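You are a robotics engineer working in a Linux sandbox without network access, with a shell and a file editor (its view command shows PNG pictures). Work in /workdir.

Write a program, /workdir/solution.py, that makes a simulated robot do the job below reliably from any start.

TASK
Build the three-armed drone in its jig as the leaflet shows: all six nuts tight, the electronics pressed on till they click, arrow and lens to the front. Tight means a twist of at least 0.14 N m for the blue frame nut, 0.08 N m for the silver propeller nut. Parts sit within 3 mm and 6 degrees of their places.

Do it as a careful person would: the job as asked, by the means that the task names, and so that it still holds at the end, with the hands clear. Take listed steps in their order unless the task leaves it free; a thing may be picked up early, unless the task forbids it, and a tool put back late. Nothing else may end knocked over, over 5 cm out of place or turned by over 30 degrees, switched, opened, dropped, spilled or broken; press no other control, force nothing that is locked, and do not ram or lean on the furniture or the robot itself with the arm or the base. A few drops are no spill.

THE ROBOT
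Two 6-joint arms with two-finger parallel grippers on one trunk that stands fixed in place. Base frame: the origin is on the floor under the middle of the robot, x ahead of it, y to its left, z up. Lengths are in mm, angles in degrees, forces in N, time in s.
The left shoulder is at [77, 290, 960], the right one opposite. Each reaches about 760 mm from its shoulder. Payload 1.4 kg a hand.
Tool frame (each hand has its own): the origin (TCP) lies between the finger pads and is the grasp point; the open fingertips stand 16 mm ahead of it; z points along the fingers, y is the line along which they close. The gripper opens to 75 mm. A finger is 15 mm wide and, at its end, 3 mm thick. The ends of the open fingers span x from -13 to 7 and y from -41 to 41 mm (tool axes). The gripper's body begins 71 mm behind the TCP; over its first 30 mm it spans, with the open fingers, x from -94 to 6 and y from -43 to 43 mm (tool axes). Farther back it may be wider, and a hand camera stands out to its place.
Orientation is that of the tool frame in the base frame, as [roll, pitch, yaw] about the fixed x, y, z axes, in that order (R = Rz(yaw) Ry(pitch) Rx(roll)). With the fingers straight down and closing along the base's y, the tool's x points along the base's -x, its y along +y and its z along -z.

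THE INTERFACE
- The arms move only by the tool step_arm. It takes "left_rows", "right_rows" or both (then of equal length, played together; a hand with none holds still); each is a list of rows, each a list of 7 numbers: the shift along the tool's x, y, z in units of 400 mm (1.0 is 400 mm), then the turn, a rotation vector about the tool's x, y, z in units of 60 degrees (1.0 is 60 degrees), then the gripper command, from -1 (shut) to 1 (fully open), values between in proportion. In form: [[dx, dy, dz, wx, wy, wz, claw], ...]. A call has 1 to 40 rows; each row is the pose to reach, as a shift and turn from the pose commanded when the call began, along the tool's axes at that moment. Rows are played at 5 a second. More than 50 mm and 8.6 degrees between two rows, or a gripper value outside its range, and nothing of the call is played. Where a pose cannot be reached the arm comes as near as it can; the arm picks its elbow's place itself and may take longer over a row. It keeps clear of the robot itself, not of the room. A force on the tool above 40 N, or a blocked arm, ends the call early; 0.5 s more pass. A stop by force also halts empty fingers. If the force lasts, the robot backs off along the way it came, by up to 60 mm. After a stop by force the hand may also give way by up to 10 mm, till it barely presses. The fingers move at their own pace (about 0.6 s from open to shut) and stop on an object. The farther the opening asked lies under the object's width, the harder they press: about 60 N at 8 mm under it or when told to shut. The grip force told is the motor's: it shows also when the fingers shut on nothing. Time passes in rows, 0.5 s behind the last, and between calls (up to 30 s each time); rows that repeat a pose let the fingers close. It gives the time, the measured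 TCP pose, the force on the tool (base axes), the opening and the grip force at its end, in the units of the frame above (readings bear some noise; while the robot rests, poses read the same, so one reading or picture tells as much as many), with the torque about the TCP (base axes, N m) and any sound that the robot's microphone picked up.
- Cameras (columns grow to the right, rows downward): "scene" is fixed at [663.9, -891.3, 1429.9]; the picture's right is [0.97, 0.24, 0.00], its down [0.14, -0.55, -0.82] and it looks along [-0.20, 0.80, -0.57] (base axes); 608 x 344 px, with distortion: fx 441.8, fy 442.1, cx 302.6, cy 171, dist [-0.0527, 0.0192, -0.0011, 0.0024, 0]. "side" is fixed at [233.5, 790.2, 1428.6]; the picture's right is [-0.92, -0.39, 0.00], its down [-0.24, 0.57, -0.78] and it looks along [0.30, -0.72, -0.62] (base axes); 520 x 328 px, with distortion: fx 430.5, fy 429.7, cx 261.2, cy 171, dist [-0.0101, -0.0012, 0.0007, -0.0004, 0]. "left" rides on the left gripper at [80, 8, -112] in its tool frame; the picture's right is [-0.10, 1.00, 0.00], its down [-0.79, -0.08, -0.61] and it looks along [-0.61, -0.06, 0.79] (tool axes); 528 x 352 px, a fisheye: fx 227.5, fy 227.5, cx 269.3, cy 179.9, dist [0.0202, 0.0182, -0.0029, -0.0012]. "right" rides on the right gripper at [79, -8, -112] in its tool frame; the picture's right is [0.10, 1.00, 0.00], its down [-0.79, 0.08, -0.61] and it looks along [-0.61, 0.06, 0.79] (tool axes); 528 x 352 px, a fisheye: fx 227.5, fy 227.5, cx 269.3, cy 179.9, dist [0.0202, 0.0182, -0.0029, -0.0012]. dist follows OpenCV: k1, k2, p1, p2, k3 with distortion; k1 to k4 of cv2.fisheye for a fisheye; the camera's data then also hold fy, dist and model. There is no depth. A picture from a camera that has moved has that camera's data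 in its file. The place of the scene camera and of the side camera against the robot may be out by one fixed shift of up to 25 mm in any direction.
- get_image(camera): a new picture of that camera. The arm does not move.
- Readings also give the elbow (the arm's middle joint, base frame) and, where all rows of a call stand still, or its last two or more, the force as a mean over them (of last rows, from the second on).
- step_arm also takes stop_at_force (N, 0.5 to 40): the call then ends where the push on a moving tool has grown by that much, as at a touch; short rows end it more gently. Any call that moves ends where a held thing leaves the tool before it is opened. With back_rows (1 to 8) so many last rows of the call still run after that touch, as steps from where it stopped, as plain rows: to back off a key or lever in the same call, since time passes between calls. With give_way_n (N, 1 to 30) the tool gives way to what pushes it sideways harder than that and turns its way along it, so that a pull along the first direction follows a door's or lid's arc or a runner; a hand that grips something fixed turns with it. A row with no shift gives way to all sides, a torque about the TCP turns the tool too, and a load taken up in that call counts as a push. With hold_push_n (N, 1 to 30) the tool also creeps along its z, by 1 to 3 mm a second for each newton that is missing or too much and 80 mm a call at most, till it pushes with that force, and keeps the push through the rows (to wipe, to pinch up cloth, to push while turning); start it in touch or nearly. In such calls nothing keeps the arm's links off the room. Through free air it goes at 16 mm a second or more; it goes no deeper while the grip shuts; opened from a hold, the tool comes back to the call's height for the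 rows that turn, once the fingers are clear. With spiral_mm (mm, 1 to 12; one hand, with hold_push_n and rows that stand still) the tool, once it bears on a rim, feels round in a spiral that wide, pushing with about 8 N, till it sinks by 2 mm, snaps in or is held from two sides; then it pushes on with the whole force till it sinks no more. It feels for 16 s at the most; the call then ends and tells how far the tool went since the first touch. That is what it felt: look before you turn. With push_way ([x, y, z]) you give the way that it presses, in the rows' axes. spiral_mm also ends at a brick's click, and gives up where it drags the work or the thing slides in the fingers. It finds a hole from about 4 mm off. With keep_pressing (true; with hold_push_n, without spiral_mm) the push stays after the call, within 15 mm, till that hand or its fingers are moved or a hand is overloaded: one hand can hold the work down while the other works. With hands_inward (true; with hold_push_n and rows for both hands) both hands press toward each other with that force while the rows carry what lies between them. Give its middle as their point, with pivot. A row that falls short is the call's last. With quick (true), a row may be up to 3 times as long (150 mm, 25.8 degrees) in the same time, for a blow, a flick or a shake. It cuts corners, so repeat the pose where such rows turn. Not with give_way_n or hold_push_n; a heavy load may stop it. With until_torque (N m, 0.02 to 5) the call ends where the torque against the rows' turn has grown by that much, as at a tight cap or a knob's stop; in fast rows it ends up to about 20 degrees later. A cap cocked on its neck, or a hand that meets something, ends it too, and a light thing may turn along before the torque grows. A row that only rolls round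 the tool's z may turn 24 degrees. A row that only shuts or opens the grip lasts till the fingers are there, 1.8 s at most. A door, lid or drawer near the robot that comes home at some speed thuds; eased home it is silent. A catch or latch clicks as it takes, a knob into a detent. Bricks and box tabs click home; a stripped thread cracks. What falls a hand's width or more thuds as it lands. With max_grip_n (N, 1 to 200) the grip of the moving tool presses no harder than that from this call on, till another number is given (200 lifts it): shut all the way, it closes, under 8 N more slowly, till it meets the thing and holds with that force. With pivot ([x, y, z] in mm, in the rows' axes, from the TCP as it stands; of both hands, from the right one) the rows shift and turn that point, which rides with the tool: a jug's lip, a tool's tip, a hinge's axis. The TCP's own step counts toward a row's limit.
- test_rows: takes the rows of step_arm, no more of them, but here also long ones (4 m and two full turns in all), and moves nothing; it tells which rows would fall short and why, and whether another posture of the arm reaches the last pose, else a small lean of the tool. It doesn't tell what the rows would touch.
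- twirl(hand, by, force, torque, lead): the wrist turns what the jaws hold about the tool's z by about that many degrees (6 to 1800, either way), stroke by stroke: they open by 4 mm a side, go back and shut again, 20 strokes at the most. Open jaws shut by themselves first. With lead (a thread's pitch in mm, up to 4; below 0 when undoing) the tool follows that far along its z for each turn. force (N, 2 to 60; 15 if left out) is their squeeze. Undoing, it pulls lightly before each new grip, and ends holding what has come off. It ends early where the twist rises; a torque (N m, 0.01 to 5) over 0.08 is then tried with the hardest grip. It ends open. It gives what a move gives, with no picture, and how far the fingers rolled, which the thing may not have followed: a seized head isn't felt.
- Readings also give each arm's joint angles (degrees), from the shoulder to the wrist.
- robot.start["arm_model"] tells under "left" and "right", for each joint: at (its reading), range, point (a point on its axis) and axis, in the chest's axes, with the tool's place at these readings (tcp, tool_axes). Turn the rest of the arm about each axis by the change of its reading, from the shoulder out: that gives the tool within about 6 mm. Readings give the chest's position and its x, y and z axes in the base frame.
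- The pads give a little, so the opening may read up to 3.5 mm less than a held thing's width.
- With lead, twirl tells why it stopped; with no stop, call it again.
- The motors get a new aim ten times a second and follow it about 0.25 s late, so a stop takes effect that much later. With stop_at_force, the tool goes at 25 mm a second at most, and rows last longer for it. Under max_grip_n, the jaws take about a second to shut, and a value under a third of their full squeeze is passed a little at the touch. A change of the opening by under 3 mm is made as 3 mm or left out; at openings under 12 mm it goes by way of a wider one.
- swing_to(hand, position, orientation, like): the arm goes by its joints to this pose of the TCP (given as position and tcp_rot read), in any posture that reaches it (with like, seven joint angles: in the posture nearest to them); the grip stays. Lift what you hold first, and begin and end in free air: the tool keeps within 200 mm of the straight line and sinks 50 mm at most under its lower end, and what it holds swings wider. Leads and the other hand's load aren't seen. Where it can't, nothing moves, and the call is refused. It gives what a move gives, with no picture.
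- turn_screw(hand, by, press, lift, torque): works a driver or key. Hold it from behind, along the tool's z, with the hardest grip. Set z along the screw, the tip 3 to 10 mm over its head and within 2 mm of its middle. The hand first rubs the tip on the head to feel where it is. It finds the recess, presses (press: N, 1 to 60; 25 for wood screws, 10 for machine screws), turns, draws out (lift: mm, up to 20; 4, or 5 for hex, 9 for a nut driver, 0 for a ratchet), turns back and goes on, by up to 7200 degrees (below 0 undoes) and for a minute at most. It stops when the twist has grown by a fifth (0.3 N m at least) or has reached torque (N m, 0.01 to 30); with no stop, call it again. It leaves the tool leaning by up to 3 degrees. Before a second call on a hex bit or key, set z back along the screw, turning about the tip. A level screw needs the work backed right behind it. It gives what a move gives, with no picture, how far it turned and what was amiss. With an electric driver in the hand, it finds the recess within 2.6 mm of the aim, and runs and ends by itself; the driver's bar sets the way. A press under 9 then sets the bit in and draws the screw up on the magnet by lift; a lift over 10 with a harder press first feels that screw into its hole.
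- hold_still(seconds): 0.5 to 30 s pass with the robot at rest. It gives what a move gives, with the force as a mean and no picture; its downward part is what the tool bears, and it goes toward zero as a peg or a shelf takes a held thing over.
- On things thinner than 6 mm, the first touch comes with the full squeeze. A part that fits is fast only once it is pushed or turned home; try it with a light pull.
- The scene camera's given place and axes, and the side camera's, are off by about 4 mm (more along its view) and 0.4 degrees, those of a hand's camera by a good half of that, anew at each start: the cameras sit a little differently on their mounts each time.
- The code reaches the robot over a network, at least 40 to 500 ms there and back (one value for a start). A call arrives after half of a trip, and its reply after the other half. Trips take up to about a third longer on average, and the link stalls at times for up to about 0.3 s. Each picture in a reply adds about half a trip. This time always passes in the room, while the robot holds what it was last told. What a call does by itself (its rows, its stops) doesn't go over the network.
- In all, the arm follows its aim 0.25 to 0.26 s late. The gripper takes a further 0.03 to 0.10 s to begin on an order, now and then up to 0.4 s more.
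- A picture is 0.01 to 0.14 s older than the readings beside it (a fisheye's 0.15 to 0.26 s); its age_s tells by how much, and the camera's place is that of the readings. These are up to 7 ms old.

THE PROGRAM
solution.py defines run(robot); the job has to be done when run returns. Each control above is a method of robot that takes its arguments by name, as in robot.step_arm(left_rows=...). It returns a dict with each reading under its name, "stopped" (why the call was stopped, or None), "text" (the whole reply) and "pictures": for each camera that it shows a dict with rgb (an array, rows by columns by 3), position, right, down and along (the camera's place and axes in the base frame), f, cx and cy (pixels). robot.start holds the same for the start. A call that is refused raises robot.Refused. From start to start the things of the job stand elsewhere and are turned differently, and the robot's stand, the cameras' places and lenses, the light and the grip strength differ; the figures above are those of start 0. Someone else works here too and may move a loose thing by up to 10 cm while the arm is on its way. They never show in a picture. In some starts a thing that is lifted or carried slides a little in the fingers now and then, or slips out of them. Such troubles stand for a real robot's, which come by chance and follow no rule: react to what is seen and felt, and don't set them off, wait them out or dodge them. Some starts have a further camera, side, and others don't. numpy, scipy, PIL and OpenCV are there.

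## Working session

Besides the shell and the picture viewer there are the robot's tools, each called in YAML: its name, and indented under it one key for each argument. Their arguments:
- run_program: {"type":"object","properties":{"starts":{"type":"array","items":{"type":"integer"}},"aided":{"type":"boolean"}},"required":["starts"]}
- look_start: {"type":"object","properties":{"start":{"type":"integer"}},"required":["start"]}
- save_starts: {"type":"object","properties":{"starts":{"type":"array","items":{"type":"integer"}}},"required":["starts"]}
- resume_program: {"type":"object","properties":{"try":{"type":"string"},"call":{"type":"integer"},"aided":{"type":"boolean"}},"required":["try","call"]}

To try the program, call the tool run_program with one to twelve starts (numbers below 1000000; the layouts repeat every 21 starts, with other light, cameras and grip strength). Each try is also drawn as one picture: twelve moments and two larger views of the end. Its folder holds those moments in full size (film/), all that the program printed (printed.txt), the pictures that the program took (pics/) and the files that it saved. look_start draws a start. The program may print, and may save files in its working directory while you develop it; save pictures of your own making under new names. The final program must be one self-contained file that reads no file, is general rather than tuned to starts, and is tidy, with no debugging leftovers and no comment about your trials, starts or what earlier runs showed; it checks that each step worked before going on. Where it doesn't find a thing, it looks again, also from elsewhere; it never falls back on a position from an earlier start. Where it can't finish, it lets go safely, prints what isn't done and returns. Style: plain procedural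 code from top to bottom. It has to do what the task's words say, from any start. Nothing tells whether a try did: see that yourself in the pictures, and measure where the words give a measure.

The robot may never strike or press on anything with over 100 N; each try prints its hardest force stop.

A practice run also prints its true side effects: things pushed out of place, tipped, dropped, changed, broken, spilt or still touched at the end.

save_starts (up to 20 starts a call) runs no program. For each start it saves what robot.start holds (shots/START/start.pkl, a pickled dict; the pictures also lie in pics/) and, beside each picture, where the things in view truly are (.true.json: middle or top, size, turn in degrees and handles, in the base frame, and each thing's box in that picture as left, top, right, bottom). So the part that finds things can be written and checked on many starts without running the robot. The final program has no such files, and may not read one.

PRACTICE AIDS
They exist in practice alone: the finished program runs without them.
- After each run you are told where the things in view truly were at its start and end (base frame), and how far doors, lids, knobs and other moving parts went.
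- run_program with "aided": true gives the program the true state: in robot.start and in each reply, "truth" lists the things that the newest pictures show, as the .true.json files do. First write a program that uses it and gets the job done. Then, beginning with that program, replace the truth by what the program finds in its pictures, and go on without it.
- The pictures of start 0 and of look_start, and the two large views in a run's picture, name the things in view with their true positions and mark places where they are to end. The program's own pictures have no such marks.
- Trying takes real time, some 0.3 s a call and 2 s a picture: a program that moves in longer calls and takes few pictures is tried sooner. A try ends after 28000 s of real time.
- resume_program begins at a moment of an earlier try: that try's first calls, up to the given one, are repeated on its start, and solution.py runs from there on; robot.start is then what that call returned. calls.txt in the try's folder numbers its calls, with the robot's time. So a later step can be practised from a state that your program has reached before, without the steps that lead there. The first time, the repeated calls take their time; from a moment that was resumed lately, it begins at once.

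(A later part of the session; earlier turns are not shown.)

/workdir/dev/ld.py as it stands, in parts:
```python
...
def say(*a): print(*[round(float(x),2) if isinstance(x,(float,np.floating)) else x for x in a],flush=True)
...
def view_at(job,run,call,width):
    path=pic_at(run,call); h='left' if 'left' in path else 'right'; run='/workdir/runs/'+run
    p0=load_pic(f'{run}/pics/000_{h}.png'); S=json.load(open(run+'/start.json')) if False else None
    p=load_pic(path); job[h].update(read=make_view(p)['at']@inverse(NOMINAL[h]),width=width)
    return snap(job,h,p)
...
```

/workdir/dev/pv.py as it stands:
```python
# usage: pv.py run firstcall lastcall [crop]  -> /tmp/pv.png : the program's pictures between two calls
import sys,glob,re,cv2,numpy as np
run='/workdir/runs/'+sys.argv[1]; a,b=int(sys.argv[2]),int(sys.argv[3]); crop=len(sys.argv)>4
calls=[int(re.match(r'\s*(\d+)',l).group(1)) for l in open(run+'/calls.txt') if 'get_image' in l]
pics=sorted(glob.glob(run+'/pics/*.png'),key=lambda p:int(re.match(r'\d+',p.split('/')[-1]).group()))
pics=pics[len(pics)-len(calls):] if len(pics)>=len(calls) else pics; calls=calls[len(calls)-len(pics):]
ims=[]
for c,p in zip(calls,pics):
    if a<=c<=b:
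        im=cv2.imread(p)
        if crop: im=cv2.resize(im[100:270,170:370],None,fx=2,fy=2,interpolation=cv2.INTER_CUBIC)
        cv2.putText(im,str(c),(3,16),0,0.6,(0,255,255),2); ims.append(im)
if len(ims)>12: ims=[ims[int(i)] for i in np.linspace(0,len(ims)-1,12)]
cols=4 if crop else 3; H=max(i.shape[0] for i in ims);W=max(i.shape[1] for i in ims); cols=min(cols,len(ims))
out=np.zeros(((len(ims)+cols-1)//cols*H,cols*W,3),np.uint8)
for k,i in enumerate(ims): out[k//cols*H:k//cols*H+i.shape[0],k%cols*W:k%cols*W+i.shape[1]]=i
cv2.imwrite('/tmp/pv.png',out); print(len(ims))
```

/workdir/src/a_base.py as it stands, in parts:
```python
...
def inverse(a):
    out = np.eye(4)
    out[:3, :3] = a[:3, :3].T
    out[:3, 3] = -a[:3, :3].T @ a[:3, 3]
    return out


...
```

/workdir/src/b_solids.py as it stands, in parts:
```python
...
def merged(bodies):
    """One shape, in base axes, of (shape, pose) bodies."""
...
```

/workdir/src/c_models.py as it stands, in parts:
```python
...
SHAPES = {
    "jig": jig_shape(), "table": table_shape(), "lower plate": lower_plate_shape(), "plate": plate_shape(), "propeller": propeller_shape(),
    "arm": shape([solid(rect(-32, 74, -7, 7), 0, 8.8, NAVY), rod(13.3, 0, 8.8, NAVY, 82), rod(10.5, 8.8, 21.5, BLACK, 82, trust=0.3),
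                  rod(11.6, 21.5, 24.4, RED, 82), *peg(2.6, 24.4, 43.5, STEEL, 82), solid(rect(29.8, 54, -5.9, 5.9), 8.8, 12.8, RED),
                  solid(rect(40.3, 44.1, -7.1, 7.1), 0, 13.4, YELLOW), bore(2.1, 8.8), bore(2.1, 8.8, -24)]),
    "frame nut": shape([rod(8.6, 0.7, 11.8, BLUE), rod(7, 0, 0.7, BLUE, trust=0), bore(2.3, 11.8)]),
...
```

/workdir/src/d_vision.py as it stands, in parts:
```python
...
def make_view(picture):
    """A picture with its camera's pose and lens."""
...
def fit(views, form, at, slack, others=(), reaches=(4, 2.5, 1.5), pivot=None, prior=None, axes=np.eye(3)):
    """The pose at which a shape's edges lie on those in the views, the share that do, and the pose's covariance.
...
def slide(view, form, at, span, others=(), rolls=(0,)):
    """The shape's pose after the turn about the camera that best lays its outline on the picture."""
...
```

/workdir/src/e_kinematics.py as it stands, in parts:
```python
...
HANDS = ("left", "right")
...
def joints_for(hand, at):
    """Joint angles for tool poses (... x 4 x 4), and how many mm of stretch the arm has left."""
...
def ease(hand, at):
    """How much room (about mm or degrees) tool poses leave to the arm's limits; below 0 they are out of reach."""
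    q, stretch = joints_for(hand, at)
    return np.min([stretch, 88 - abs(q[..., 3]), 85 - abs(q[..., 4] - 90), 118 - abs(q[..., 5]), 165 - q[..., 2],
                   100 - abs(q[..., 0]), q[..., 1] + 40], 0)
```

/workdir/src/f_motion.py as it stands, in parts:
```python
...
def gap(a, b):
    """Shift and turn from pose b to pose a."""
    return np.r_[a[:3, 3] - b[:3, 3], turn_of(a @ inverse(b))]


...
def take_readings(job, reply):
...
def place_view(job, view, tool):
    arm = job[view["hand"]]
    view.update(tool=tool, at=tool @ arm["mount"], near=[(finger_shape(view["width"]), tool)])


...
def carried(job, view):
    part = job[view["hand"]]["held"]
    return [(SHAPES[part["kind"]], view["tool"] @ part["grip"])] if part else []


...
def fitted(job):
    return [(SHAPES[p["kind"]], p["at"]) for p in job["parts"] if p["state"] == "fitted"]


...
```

run_program:
  starts: [0,1,4,9]
  aided: true

```text
start 0: the program ran to its end; ended at 126 s after 49 calls; force stops 0; side effects: tc frame is still touched; picture: runs/026_start0/film.png
truly, at the start (base frame, mm): motor arm middle [349.0, -254.0, 764.0], turned -105.0 degrees; orange propeller middle [556.0, -216.0, 746.0], turned 111.0 degrees; motor arm middle [423.0, -230.0, 764.0], turned -88.0 degrees; orange propeller middle [608.0, -314.0, 746.0], turned -2.0 degrees; motor arm middle [469.0, -222.0, 764.0], turned -90.0 degrees; orange propeller middle [489.0, -362.0, 744.0], turned -12.0 degrees; upper frame plate middle [711.0, 297.0, 760.0], turned -105.0 degrees; blue frame nut middle [425.0, 155.0, 748.0], turned -6.0 degrees; blue frame nut middle [338.0, 118.0, 748.0], turned -95.0 degrees; blue frame nut middle [363.0, 173.0, 748.0], turned -94.0 degrees; silver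 propeller nut middle [536.0, -98.0, 751.0], turned -99.0 degrees; silver propeller nut middle [568.0, -138.0, 751.0], turned 36.0 degrees; silver propeller nut middle [678.0, 97.0, 751.0], turned 160.0 degrees; flight controller middle [410.0, 349.0, 749.0], turned 18.0 degrees; flight battery middle [443.0, 225.0, 751.0], turned -77.0 degrees; nose camera middle [348.0, -105.0, 752.0], turned 141.0 degrees
truly, at the end (base frame, mm): motor arm middle [349.0, -254.0, 764.0], turned -105.0 degrees; orange propeller middle [556.0, -216.0, 746.0], turned 111.0 degrees; motor arm middle [423.0, -230.0, 764.0], turned -88.0 degrees; orange propeller middle [608.0, -314.0, 746.0], turned -2.0 degrees; motor arm middle [469.0, -222.0, 764.0], turned -90.0 degrees; orange propeller middle [489.0, -362.0, 744.0], turned -12.0 degrees; upper frame plate middle [711.0, 297.0, 760.0], turned -105.0 degrees; blue frame nut middle [425.0, 155.0, 748.0], turned -6.0 degrees; blue frame nut middle [338.0, 118.0, 748.0], turned -95.0 degrees; blue frame nut middle [363.0, 173.0, 748.0], turned -94.0 degrees; silver propeller nut middle [536.0, -98.0, 751.0], turned -99.0 degrees; silver propeller nut middle [568.0, -138.0, 751.0], turned 36.0 degrees; silver propeller nut middle [678.0, 97.0, 751.0], turned 160.0 degrees; flight controller middle [410.0, 349.0, 749.0], turned 18.0 degrees; flight battery middle [443.0, 225.0, 751.0], turned -77.0 degrees; nose camera middle [348.0, -105.0, 752.0], turned 141.0 degrees

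start 1: the program ran to its end; ended at 136 s after 49 calls; force stops 0; side effects: tc frame is still touched; picture: runs/026_start1/film.png
truly, at the start (base frame, mm): motor arm middle [329.0, -199.0, 764.0], turned -82.0 degrees; orange propeller middle [506.0, -125.0, 746.0], turned -166.0 degrees; motor arm middle [395.0, -236.0, 764.0], turned -101.0 degrees; orange propeller middle [575.0, -191.0, 746.0], turned -20.0 degrees; motor arm middle [479.0, -223.0, 764.0], turned -83.0 degrees; orange propeller middle [513.0, -356.0, 745.0], turned 150.0 degrees; upper frame plate middle [428.0, 351.0, 764.0], turned 23.0 degrees; blue frame nut middle [327.0, 198.0, 748.0], turned -113.0 degrees; blue frame nut middle [329.0, 30.0, 748.0], turned -68.0 degrees; blue frame nut middle [388.0, 122.0, 748.0], turned -108.0 degrees; silver propeller nut middle [580.0, -58.0, 751.0], turned -80.0 degrees; silver propeller nut middle [608.0, -101.0, 751.0], turned -21.0 degrees; silver propeller nut middle [668.0, 4.0, 751.0], turned -54.0 degrees; flight controller middle [554.0, 268.0, 749.0], turned -74.0 degrees; flight battery middle [572.0, 165.0, 751.0], turned -56.0 degrees; nose camera middle [355.0, -49.0, 752.0], turned 174.0 degrees
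truly, at the end (base frame, mm): motor arm middle [329.0, -199.0, 764.0], turned -82.0 degrees; orange propeller middle [506.0, -125.0, 746.0], turned -166.0 degrees; motor arm middle [395.0, -236.0, 764.0], turned -101.0 degrees; orange propeller middle [575.0, -191.0, 746.0], turned -20.0 degrees; motor arm middle [479.0, -223.0, 764.0], turned -83.0 degrees; orange propeller middle [513.0, -356.0, 745.0], turned 150.0 degrees; upper frame plate middle [428.0, 351.0, 764.0], turned 23.0 degrees; blue frame nut middle [327.0, 198.0, 748.0], turned -113.0 degrees; blue frame nut middle [329.0, 30.0, 748.0], turned -68.0 degrees; blue frame nut middle [388.0, 122.0, 748.0], turned -108.0 degrees; silver propeller nut middle [580.0, -58.0, 751.0], turned -80.0 degrees; silver propeller nut middle [608.0, -101.0, 751.0], turned -21.0 degrees; silver propeller nut middle [668.0, 4.0, 751.0], turned -54.0 degrees; flight controller middle [554.0, 268.0, 749.0], turned -74.0 degrees; flight battery middle [572.0, 165.0, 751.0], turned -56.0 degrees; nose camera middle [355.0, -49.0, 752.0], turned 174.0 degrees

start 4: the program ran to its end; ended at 116 s after 44 calls; force stops 0; side effects: tc frame is still touched; picture: runs/026_start4/film.png
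truly, at the start (base frame, mm): motor arm middle [337.0, -318.0, 764.0], turned -106.0 degrees; orange propeller middle [671.0, -255.0, 746.0], turned -139.0 degrees; motor arm middle [406.0, -285.0, 764.0], turned -91.0 degrees; orange propeller middle [742.0, -330.0, 744.0], turned 12.0 degrees; motor arm middle [463.0, -323.0, 764.0], turned -84.0 degrees; orange propeller middle [520.0, -276.0, 746.0], turned 104.0 degrees; upper frame plate middle [407.0, 200.0, 766.0], turned -46.0 degrees; blue frame nut middle [387.0, 74.0, 748.0], turned 141.0 degrees; blue frame nut middle [325.0, 38.0, 748.0], turned -83.0 degrees; blue frame nut middle [373.0, -82.0, 748.0], turned -26.0 degrees; silver propeller nut middle [599.0, -130.0, 751.0], turned -105.0 degrees; silver propeller nut middle [575.0, -212.0, 751.0], turned -91.0 degrees; silver propeller nut middle [542.0, -165.0, 751.0], turned 99.0 degrees; flight controller middle [618.0, 36.0, 749.0], turned -86.0 degrees; flight battery middle [590.0, 168.0, 751.0], turned 148.0 degrees; nose camera middle [469.0, -423.0, 752.0], turned 71.0 degrees
truly, at the end (base frame, mm): motor arm middle [337.0, -318.0, 764.0], turned -106.0 degrees; orange propeller middle [671.0, -255.0, 746.0], turned -139.0 degrees; motor arm middle [406.0, -285.0, 764.0], turned -91.0 degrees; orange propeller middle [742.0, -330.0, 744.0], turned 12.0 degrees; motor arm middle [463.0, -323.0, 764.0], turned -84.0 degrees; orange propeller middle [520.0, -276.0, 746.0], turned 104.0 degrees; upper frame plate middle [407.0, 200.0, 766.0], turned -46.0 degrees; blue frame nut middle [387.0, 74.0, 748.0], turned 141.0 degrees; blue frame nut middle [325.0, 38.0, 748.0], turned -83.0 degrees; blue frame nut middle [373.0, -82.0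, 748.0], turned -26.0 degrees; silver propeller nut middle [599.0, -130.0, 751.0], turned -105.0 degrees; silver propeller nut middle [575.0, -212.0, 751.0], turned -91.0 degrees; silver propeller nut middle [542.0, -165.0, 751.0], turned 99.0 degrees; flight controller middle [618.0, 36.0, 749.0], turned -86.0 degrees; flight battery middle [590.0, 168.0, 751.0], turned 148.0 degrees; nose camera middle [469.0, -423.0, 752.0], turned 71.0 degrees

start 9: the program ran to its end; ended at 146 s after 53 calls; force stops 0; side effects: tc frame is still touched; picture: runs/026_start9/film.png
truly, at the start (base frame, mm): motor arm middle [330.0, -243.0, 764.0], turned -98.0 degrees; orange propeller middle [690.0, 20.0, 746.0], turned 77.0 degrees; motor arm middle [404.0, -283.0, 764.0], turned -97.0 degrees; orange propeller middle [422.0, -424.0, 746.0], turned -3.0 degrees; motor arm middle [475.0, -274.0, 764.0], turned -76.0 degrees; orange propeller middle [609.0, -264.0, 746.0], turned 44.0 degrees; upper frame plate middle [433.0, 240.0, 768.0], turned -90.0 degrees; blue frame nut middle [380.0, 116.0, 748.0], turned 117.0 degrees; blue frame nut middle [350.0, -22.0, 748.0], turned -71.0 degrees; blue frame nut middle [392.0, 57.0, 748.0], turned -102.0 degrees; silver propeller nut middle [552.0, -141.0, 751.0], turned 19.0 degrees; silver propeller nut middle [588.0, -169.0, 751.0], turned -75.0 degrees; silver propeller nut middle [620.0, -131.0, 751.0], turned -56.0 degrees; flight controller middle [602.0, 51.0, 749.0], turned -86.0 degrees; flight battery middle [717.0, 289.0, 750.0], turned 58.0 degrees; nose camera middle [532.0, 82.0, 752.0], turned -114.0 degrees
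truly, at the end (base frame, mm): motor arm middle [330.0, -243.0, 764.0], turned -98.0 degrees; orange propeller middle [690.0, 20.0, 746.0], turned 77.0 degrees; motor arm middle [404.0, -283.0, 764.0], turned -97.0 degrees; orange propeller middle [422.0, -424.0, 746.0], turned -3.0 degrees; motor arm middle [475.0, -274.0, 764.0], turned -76.0 degrees; orange propeller middle [609.0, -264.0, 746.0], turned 44.0 degrees; upper frame plate middle [433.0, 240.0, 768.0], turned -90.0 degrees; blue frame nut middle [380.0, 116.0, 748.0], turned 117.0 degrees; blue frame nut middle [350.0, -22.0, 748.0], turned -71.0 degrees; blue frame nut middle [392.0, 57.0, 748.0], turned -102.0 degrees; silver propeller nut middle [552.0, -141.0, 751.0], turned 19.0 degrees; silver propeller nut middle [588.0, -169.0, 751.0], turned -75.0 degrees; silver propeller nut middle [620.0, -131.0, 751.0], turned -56.0 degrees; flight controller middle [602.0, 51.0, 749.0], turned -86.0 degrees; flight battery middle [717.0, 289.0, 750.0], turned 58.0 degrees; nose camera middle [532.0, 82.0, 752.0], turned -114.0 degrees
```

```bash
cd /workdir; for s in 0 1 4 9; do echo == $s; grep "kin" runs/026_start$s/log.txt; done
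```

```text
== 0
left 0 0 0 kin 0.29 seen -0.21 0.92 F 4.2
left 60 10 0 kin 0.14 seen 0.14 0.86 F 5.1
left -60 10 30 kin 0.17 seen 0.7 0.82 F 4.2
left 0 35 0 kin -0.46 seen -0.4 0.84 F 3.0
left 0 10 30 kin -0.26 seen -0.23 0.87 F 3.9
right 60 10 0 kin 0.44 seen 0.38 0.78 F 3.1
right -60 10 30 kin 0.39 seen -0.17 0.85 F 3.8
right 0 35 0 kin -0.29 seen -0.08 0.81 F 4.3
right 0 10 30 kin 0.21 seen 0.13 0.77 F 3.5
== 1
left 0 0 0 kin -1.48 seen -1.01 0.93 F 4.4
left 60 10 0 kin -1.4 seen -0.89 0.9 F 2.2
left -60 10 30 kin -1.14 seen -0.74 0.86 F 3.6
left 0 35 0 kin -1.79 seen -0.97 0.86 F 2.1
left 0 10 30 kin -1.34 seen -1.2 0.86 F 3.1
right 60 10 0 kin 1.47 seen 0.86 0.69 F 4.2
right -60 10 30 kin 1.66 seen 0.27 0.8 F 3.9
right 0 35 0 kin -0.27 seen 0.35 0.73 F 2.1
right 0 10 30 kin 1.52 seen 0.65 0.74 F 5.1
== 4
left 0 35 0 kin -0.66 seen -0.79 0.81 F 2.0
right 0 0 0 kin -0.24 seen -0.8 0.88 F 2.7
right 60 10 0 kin -0.15 seen -0.09 0.77 F 3.2
right -60 10 30 kin -0.32 seen -0.85 0.88 F 2.7
right 0 35 0 kin -1.03 seen -0.52 0.83 F 1.5
right 0 10 30 kin -0.34 seen -0.65 0.84 F 4.3
== 9
left 60 10 0 kin -0.48 seen -0.74 0.89 F 2.4
left -60 10 30 kin -0.32 seen -0.7 0.82 F 3.3
left 0 35 0 kin -0.84 seen -0.96 0.82 F 2.0
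left 0 10 30 kin -0.41 seen -1.06 0.87 F 4.2
right 0 0 0 kin 40.12 seen 40.43 0.07 F 11.9
right 60 10 0 kin -0.23 seen 0.4 0.72 F 2.5
right -60 10 30 kin -0.15 seen -0.4 0.88 F 1.8
right 0 35 0 kin -1.64 seen -0.13 0.8 F 0.5
right 0 10 30 kin -0.49 seen -0.11 0.8 F 1.3
```

```bash
cd /workdir; grep -B3 -A1 "kin 40" runs/026_start9/log.txt | cut -c1-250; cat > /tmp/a.py <<'E'
exec(open('/workdir/dev/ld.py').read())
job,D,st=pickle.load(open('/workdir/runs/026_start9/touch.pkl','rb'))
h,p,read,w=[d for d in D if d[0]=='right'][0]; print(joints_for(h,read),ease(h,read)); cv2.imwrite('/tmp/a.png',p['rgb'][...,::-1])
job=pickle.load(open('/workdir/runs/024_start1/held4_155.pkl','rb')); h='left'; part=job[h]['held']
def nom(s):
    st=pickle.load(open(f'/workdir/shots/{s}/start.pkl','rb')); j={k:{} for k in HANDS}; take_readings(j,st)
    return {h:inverse(j[h]['read'])@make_view(st['pictures'][h])['at'] for h in HANDS}
NOMINAL=nom(1)
for p in job['parts']:
    if p['state']=='fitted': print(p['kind'],gap(inverse(job['jig'])@p['at'],np.eye(4)))
for call in (160,162,164,168,170,174):
    v=view_at(job,'024_start1',call,15.5); out=[job[h]['read'][2,3],v['tool'][2,3]]
    J=[(SHAPES['jig'],job['jig'])]; F=fitted(job)
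    for use,oth in ((J+F,[]),(J,F),(F,J),(F[:1]+F[4:],J+F[1:4]),(F[1:4],J+F[:1]+F[4:])):
        form=merged(use); o=oth+carried(job,v); at=slide(v,form,np.eye(4),8,o)
        f,share,cov=fit([v],form,at,[4,4,4,1.5,1.5,1.5],o,(4,3,2,1.5,1.5),v['tool'][:3,3],np.eye(4))
        out+=[(inverse(f)@v['tool'])[:3,3]-[470,60,800],share]
    say(call,*out)
E
python3 /tmp/a.py
```

```text
left 0 35 0 kin -0.84 seen -0.96 0.82 F 2.0
left 0 10 30 kin -0.41 seen -1.06 0.87 F 4.2
HEARD 39 107.7 ['right hand out of reach, approached as far as the arm can: row 15 (row 15: joint 4 at its end (1 is at the shoulder); short by 11.0 mm and 1.0 degrees)']
right 0 0 0 kin 40.12 seen 40.43 0.07 F 11.9
right 60 10 0 kin -0.23 seen 0.4 0.72 F 2.5
(array([34.37, 77.33, 13.76, 83.31, 90.08, -0.82]), np.float64(-0.25293201235911056)) -0.25293201235911056
lower plate [-0.86 -1.71 -0.    0.    0.    0.15]
arm [  0.03 -45.57  30.     0.    -0.   -89.79]
arm [63.37 -1.39 30.    0.    0.   -0.13]
arm [-0.33 42.53 30.   -0.   -0.   90.25]
plate [-0.86 -1.71 39.5   0.    0.    0.15]
160 821.27 816.69 [ 3.72  5.98 17.74] 0.66 [ 4.3   7.67 18.75] 0.79 [ 3.8   6.15 17.85] 0.73 [ 3.71  5.49 18.15] 0.71 [ 3.32  6.29 17.38] 0.77
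162 822.58 817.94 [ 3.27  4.03 18.58] 0.69 [ 4.3   5.69 20.09] 0.76 [ 3.72  3.82 18.78] 0.75 [ 3.62  4.7  18.67] 0.68 [ 3.31  4.13 18.36] 0.76
164 814.03 809.43 [ 3.72  4.98 10.43] 0.7 [ 4.7   6.75 11.85] 0.78 [ 3.94  5.14 10.64] 0.71 [ 4.05  5.26 10.27] 0.7 [ 3.42  5.42 10.1 ] 0.77
168 814.05 809.36 [4.36 4.49 9.85] 0.64 [ 5.27  6.11 11.35] 0.74 [ 4.99  4.36 10.65] 0.73 [ 4.8   4.35 10.64] 0.67 [ 4.51  4.58 10.22] 0.76
170 813.87 809.26 [3.24 5.31 9.56] 0.63 [ 4.76  6.96 11.61] 0.75 [ 4.03  5.26 10.64] 0.7 [ 4.44  5.29 10.59] 0.67 [ 3.61  5.48 10.19] 0.78
174 813.88 809.24 [3.67 5.1  9.4 ] 0.63 [ 5.05  6.64 11.45] 0.76 [ 4.55  5.03 10.8 ] 0.67 [ 5.03  5.35 10.4 ] 0.64 [ 4.02  5.06 10.05] 0.8
```

View /tmp/a.png

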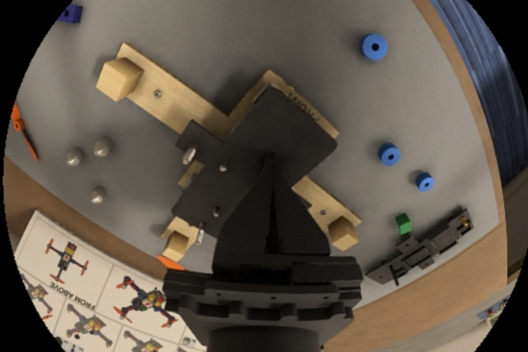

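```bash
cd /workdir; grep -h "TRUTH upper\|TRUTH motor arm.* 5[12]\. " runs/024_start*/log.txt | cut -c1-140 | sort | uniq | head -12; cat >> dev/ld.py <<'E'
def use_start(s):
    st=pickle.load(open(f'/workdir/shots/{s%21}/start.pkl','rb')); j={k:{} for k in HANDS}; take_readings(j,st)
    NOMINAL.update({h:inverse(j[h]['read'])@make_view(st['pictures'][h])['at'] for h in HANDS})
def calls_of(run):
    import re
    return [int(re.match(r'\s*(\d+)',l).group(1)) for l in open('/workdir/runs/'+run+'/calls.txt') if 'get_image' in l]
E
cat > /tmp/a.py <<'E'
exec(open('/workdir/dev/ld.py').read())
VV=[]
for s in (1,4):
    use_start(s); run=f'024_start{s}'; C=calls_of(run)
    for f in sorted(glob.glob(f'/workdir/runs/{run}/held4_*.pkl')):
        n=int(f[:-4].split('_')[-1]); job=pickle.load(open(f,'rb')); h=[h for h in HANDS if job[h]['held']][0]
        for call in [c for c in C if c>n][:3:2]:
            v=view_at(job,run,call,16.5); J=[(SHAPES['jig'],job['jig'])]; F=fitted(job); o=F+carried(job,v)
            form=merged(J); at=slide(v,form,np.eye(4),8,o); f_,share,cov=fit([v],form,at,[4,4,4,1.5,1.5,1.5],o,(4,3,2,1.5,1.5),v['tool'][:3,3],np.eye(4))
            place_view(job,v,inverse(f_)@v['tool']); out=[]
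            for k,(fm,a) in enumerate(F[:5]):
                b,sh,cv=fit([v],fm,a,[3,3,3,0,0,2],J+F[:k]+F[k+1:]+carried(job,v),(4,3,2,1.5,1.5)); out.append('%5.2f(%.2f)'%(b[2,3]-a[2,3],np.sqrt(cv[2,2])))
            print(s,call,round(share,2),round(np.sqrt(cov[2,2]),2),*out)
E
python3 /tmp/a.py
```

```text
   TRUTH motor arm [  0.05 -76.16  52.  ] [128.0, 27.0, 44.0] -90.02 {'tilt': 0, 'foot_top_z': [773.0, 817.0]}
   TRUTH motor arm [  2.36 -76.19  52.  ] [128.0, 27.0, 44.0] -89.37 {'tilt': 0, 'foot_top_z': [773.0, 817.0]}
   TRUTH motor arm [ -0.27 -75.75  52.  ] [128.0, 27.0, 44.0] -90.14 {'tilt': 0, 'foot_top_z': [773.0, 817.0]}
   TRUTH motor arm [ 0.09 75.84 52.  ] [128.0, 27.0, 44.0] 89.98 {'tilt': 0, 'foot_top_z': [773.0, 817.0]}
   TRUTH motor arm [ 0.09 76.84 52.  ] [128.0, 27.0, 44.0] 89.98 {'tilt': 0, 'foot_top_z': [773.0, 817.0]}
   TRUTH motor arm [ 0.69 76.8  52.  ] [128.0, 27.0, 44.0] 90.63 {'tilt': 0, 'foot_top_z': [773.0, 817.0]}
   TRUTH motor arm [-0.91 75.25 52.  ] [128.0, 27.0, 44.0] 89.86 {'tilt': 0, 'foot_top_z': [773.0, 817.0]}
   TRUTH motor arm [93.91  0.03 52.  ] [128.0, 27.0, 44.0] -0.14 {'tilt': 0, 'foot_top_z': [773.0, 817.0]}
   TRUTH motor arm [95.07 -0.19 52.  ] [128.0, 27.0, 44.0] -0.02 {'tilt': 0, 'foot_top_z': [773.0, 817.0]}
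   TRUTH motor arm [96.53  0.85 52.  ] [128.0, 27.0, 44.0] 0.63 {'tilt': 0, 'foot_top_z': [773.0, 817.0]}
   TRUTH upper frame plate [-10.09  -0.73  58.  ] [112.0, 166.0, 36.0] -89.14 {'tilt': 8, 'foot_top_z': [771.0, 831.0]}
   TRUTH upper frame plate [-47.83 326.85  21.  ] [112.0, 166.0, 36.0] 22.98 {'tilt': 4, 'foot_top_z': [740.0, 788.0]}
1 158 0.75 0.32 -0.62(0.54)  0.24(3.00) -0.84(0.47)  0.51(0.27)  0.78(0.24)
1 162 0.76 0.39 -0.10(0.43)  0.24(2.93) -0.43(0.47)  1.25(0.25)  0.97(0.25)
1 195 0.79 0.32 -1.19(0.49)  0.24(2.92) -0.36(0.46)  0.84(0.26)  1.61(0.28)
1 201 0.76 0.28 -0.80(0.47)  0.00(3.00) -1.67(0.41)  1.30(0.21)  4.05(0.28)
1 222 0.79 0.31 -0.20(0.56)  0.34(3.00) -1.31(0.45)  0.93(0.26)  3.74(0.33)
1 226 0.77 0.29 -0.21(0.50)  0.00(3.00) -0.84(0.44)  1.47(0.23)  3.35(0.28)
1 279 0.87 0.43  0.18(0.24)  2.37(0.42)  0.94(0.53)  2.14(0.35)  1.26(0.10)
1 283 0.65 0.42 -0.18(0.23)  3.50(0.22)  0.69(0.43)  3.35(0.27)  2.13(0.07)
1 325 0.77 0.27  0.05(0.22)  2.33(0.29)  2.41(0.56)  1.95(0.28)  0.34(0.09)
1 331 0.83 0.27 -1.74(0.20)  2.79(0.25)  2.39(0.48)  1.60(0.28)  1.40(0.08)
4 163 0.79 0.34 -0.48(0.61) -2.32(0.67)  2.87(0.46)  0.80(0.18) -0.31(2.31)
4 167 0.78 0.35 -0.92(0.60) -1.43(0.64)  2.82(0.48)  1.00(0.17) -0.94(1.96)
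4 200 0.78 0.42 -0.10(0.47)  0.75(0.89) -0.86(0.81)  1.76(0.22) -1.45(0.74)
4 204 0.74 0.48 -1.70(0.67)  0.73(0.82) -1.11(0.61)  2.09(0.22) -0.94(0.72)
4 248 0.77 0.39 -0.17(0.59) -2.69(0.65)  2.15(0.58)  0.11(0.30) -1.40(2.30)
4 252 0.78 0.42 -0.15(0.85) -1.75(0.66)  1.84(0.48)  0.64(0.30) -2.85(1.93)
4 298 0.76 0.27 -1.35(0.52) -1.17(0.48)  0.91(0.43)  2.60(0.26) -1.63(1.22)
4 302 0.78 0.26  0.06(0.44) -0.53(0.48)  0.99(0.47)  2.06(0.27) -1.59(1.24)
4 346 0.73 0.36 -0.94(0.55) -2.33(0.67)  3.34(0.46)  2.43(0.24) -0.67(2.67)
4 350 0.7 0.34 -0.73(0.53) -1.97(0.64)  3.52(0.44)  2.80(0.27) -0.81(2.77)
```

```bash
cd /workdir; python3 dev/pv.py 024_start9 62 80; cp /tmp/pv.png /tmp/pv1.png; ls runs/024_start0/film; python3 - <<'E'
import cv2,glob
im=cv2.imread('/tmp/pv1.png'); cv2.imwrite('/tmp/pv1.png',im[:704])
E
```

```text
6
00_0s.png
01_33s.png
02_65s.png
03_102s.png
04_131s.png
05_168s.png
06_228s.png
07_288s.png
08_359s.png
09_448s.png
10_555s.png
11_659s.png
```

View /tmp/pv1.png

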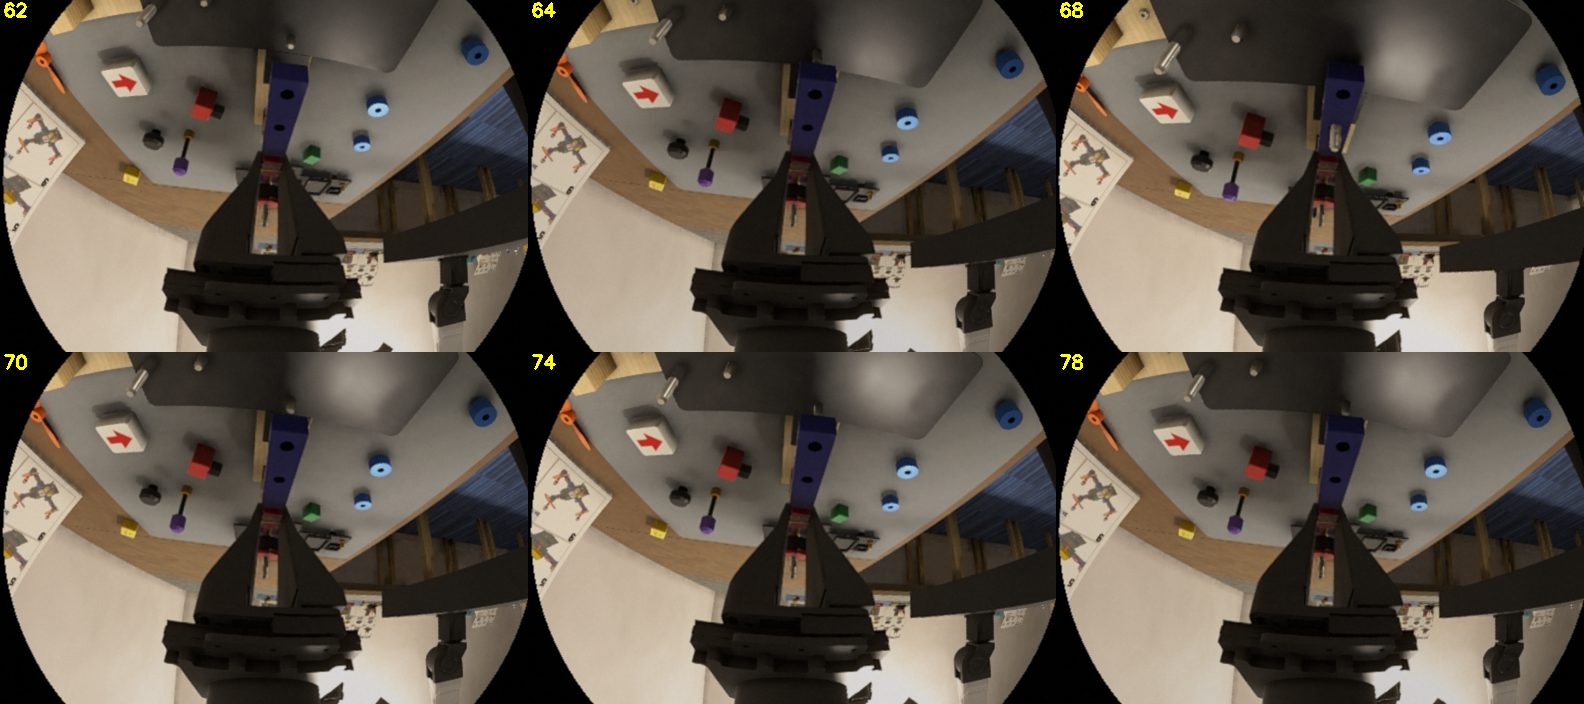

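```bash
cd /workdir; wc -l src/*.py dev/xlib2.py dev/ld.py; cat mk.sh
```

```text
   54 src/a_base.py
   79 src/b_solids.py
   95 src/c_models.py
  215 src/d_vision.py
   47 src/e_kinematics.py
  197 src/f_motion.py
  141 src/g_finding.py
  231 src/h_planning.py
  264 src/i_handling.py
  131 src/j_survey.py
  126 src/k_build.py
   41 dev/xlib2.py
   76 dev/ld.py
 1697 total
#!/bin/bash
cd /workdir; cat src/*.py dev/xlib2.py "$@" > solution.py
```

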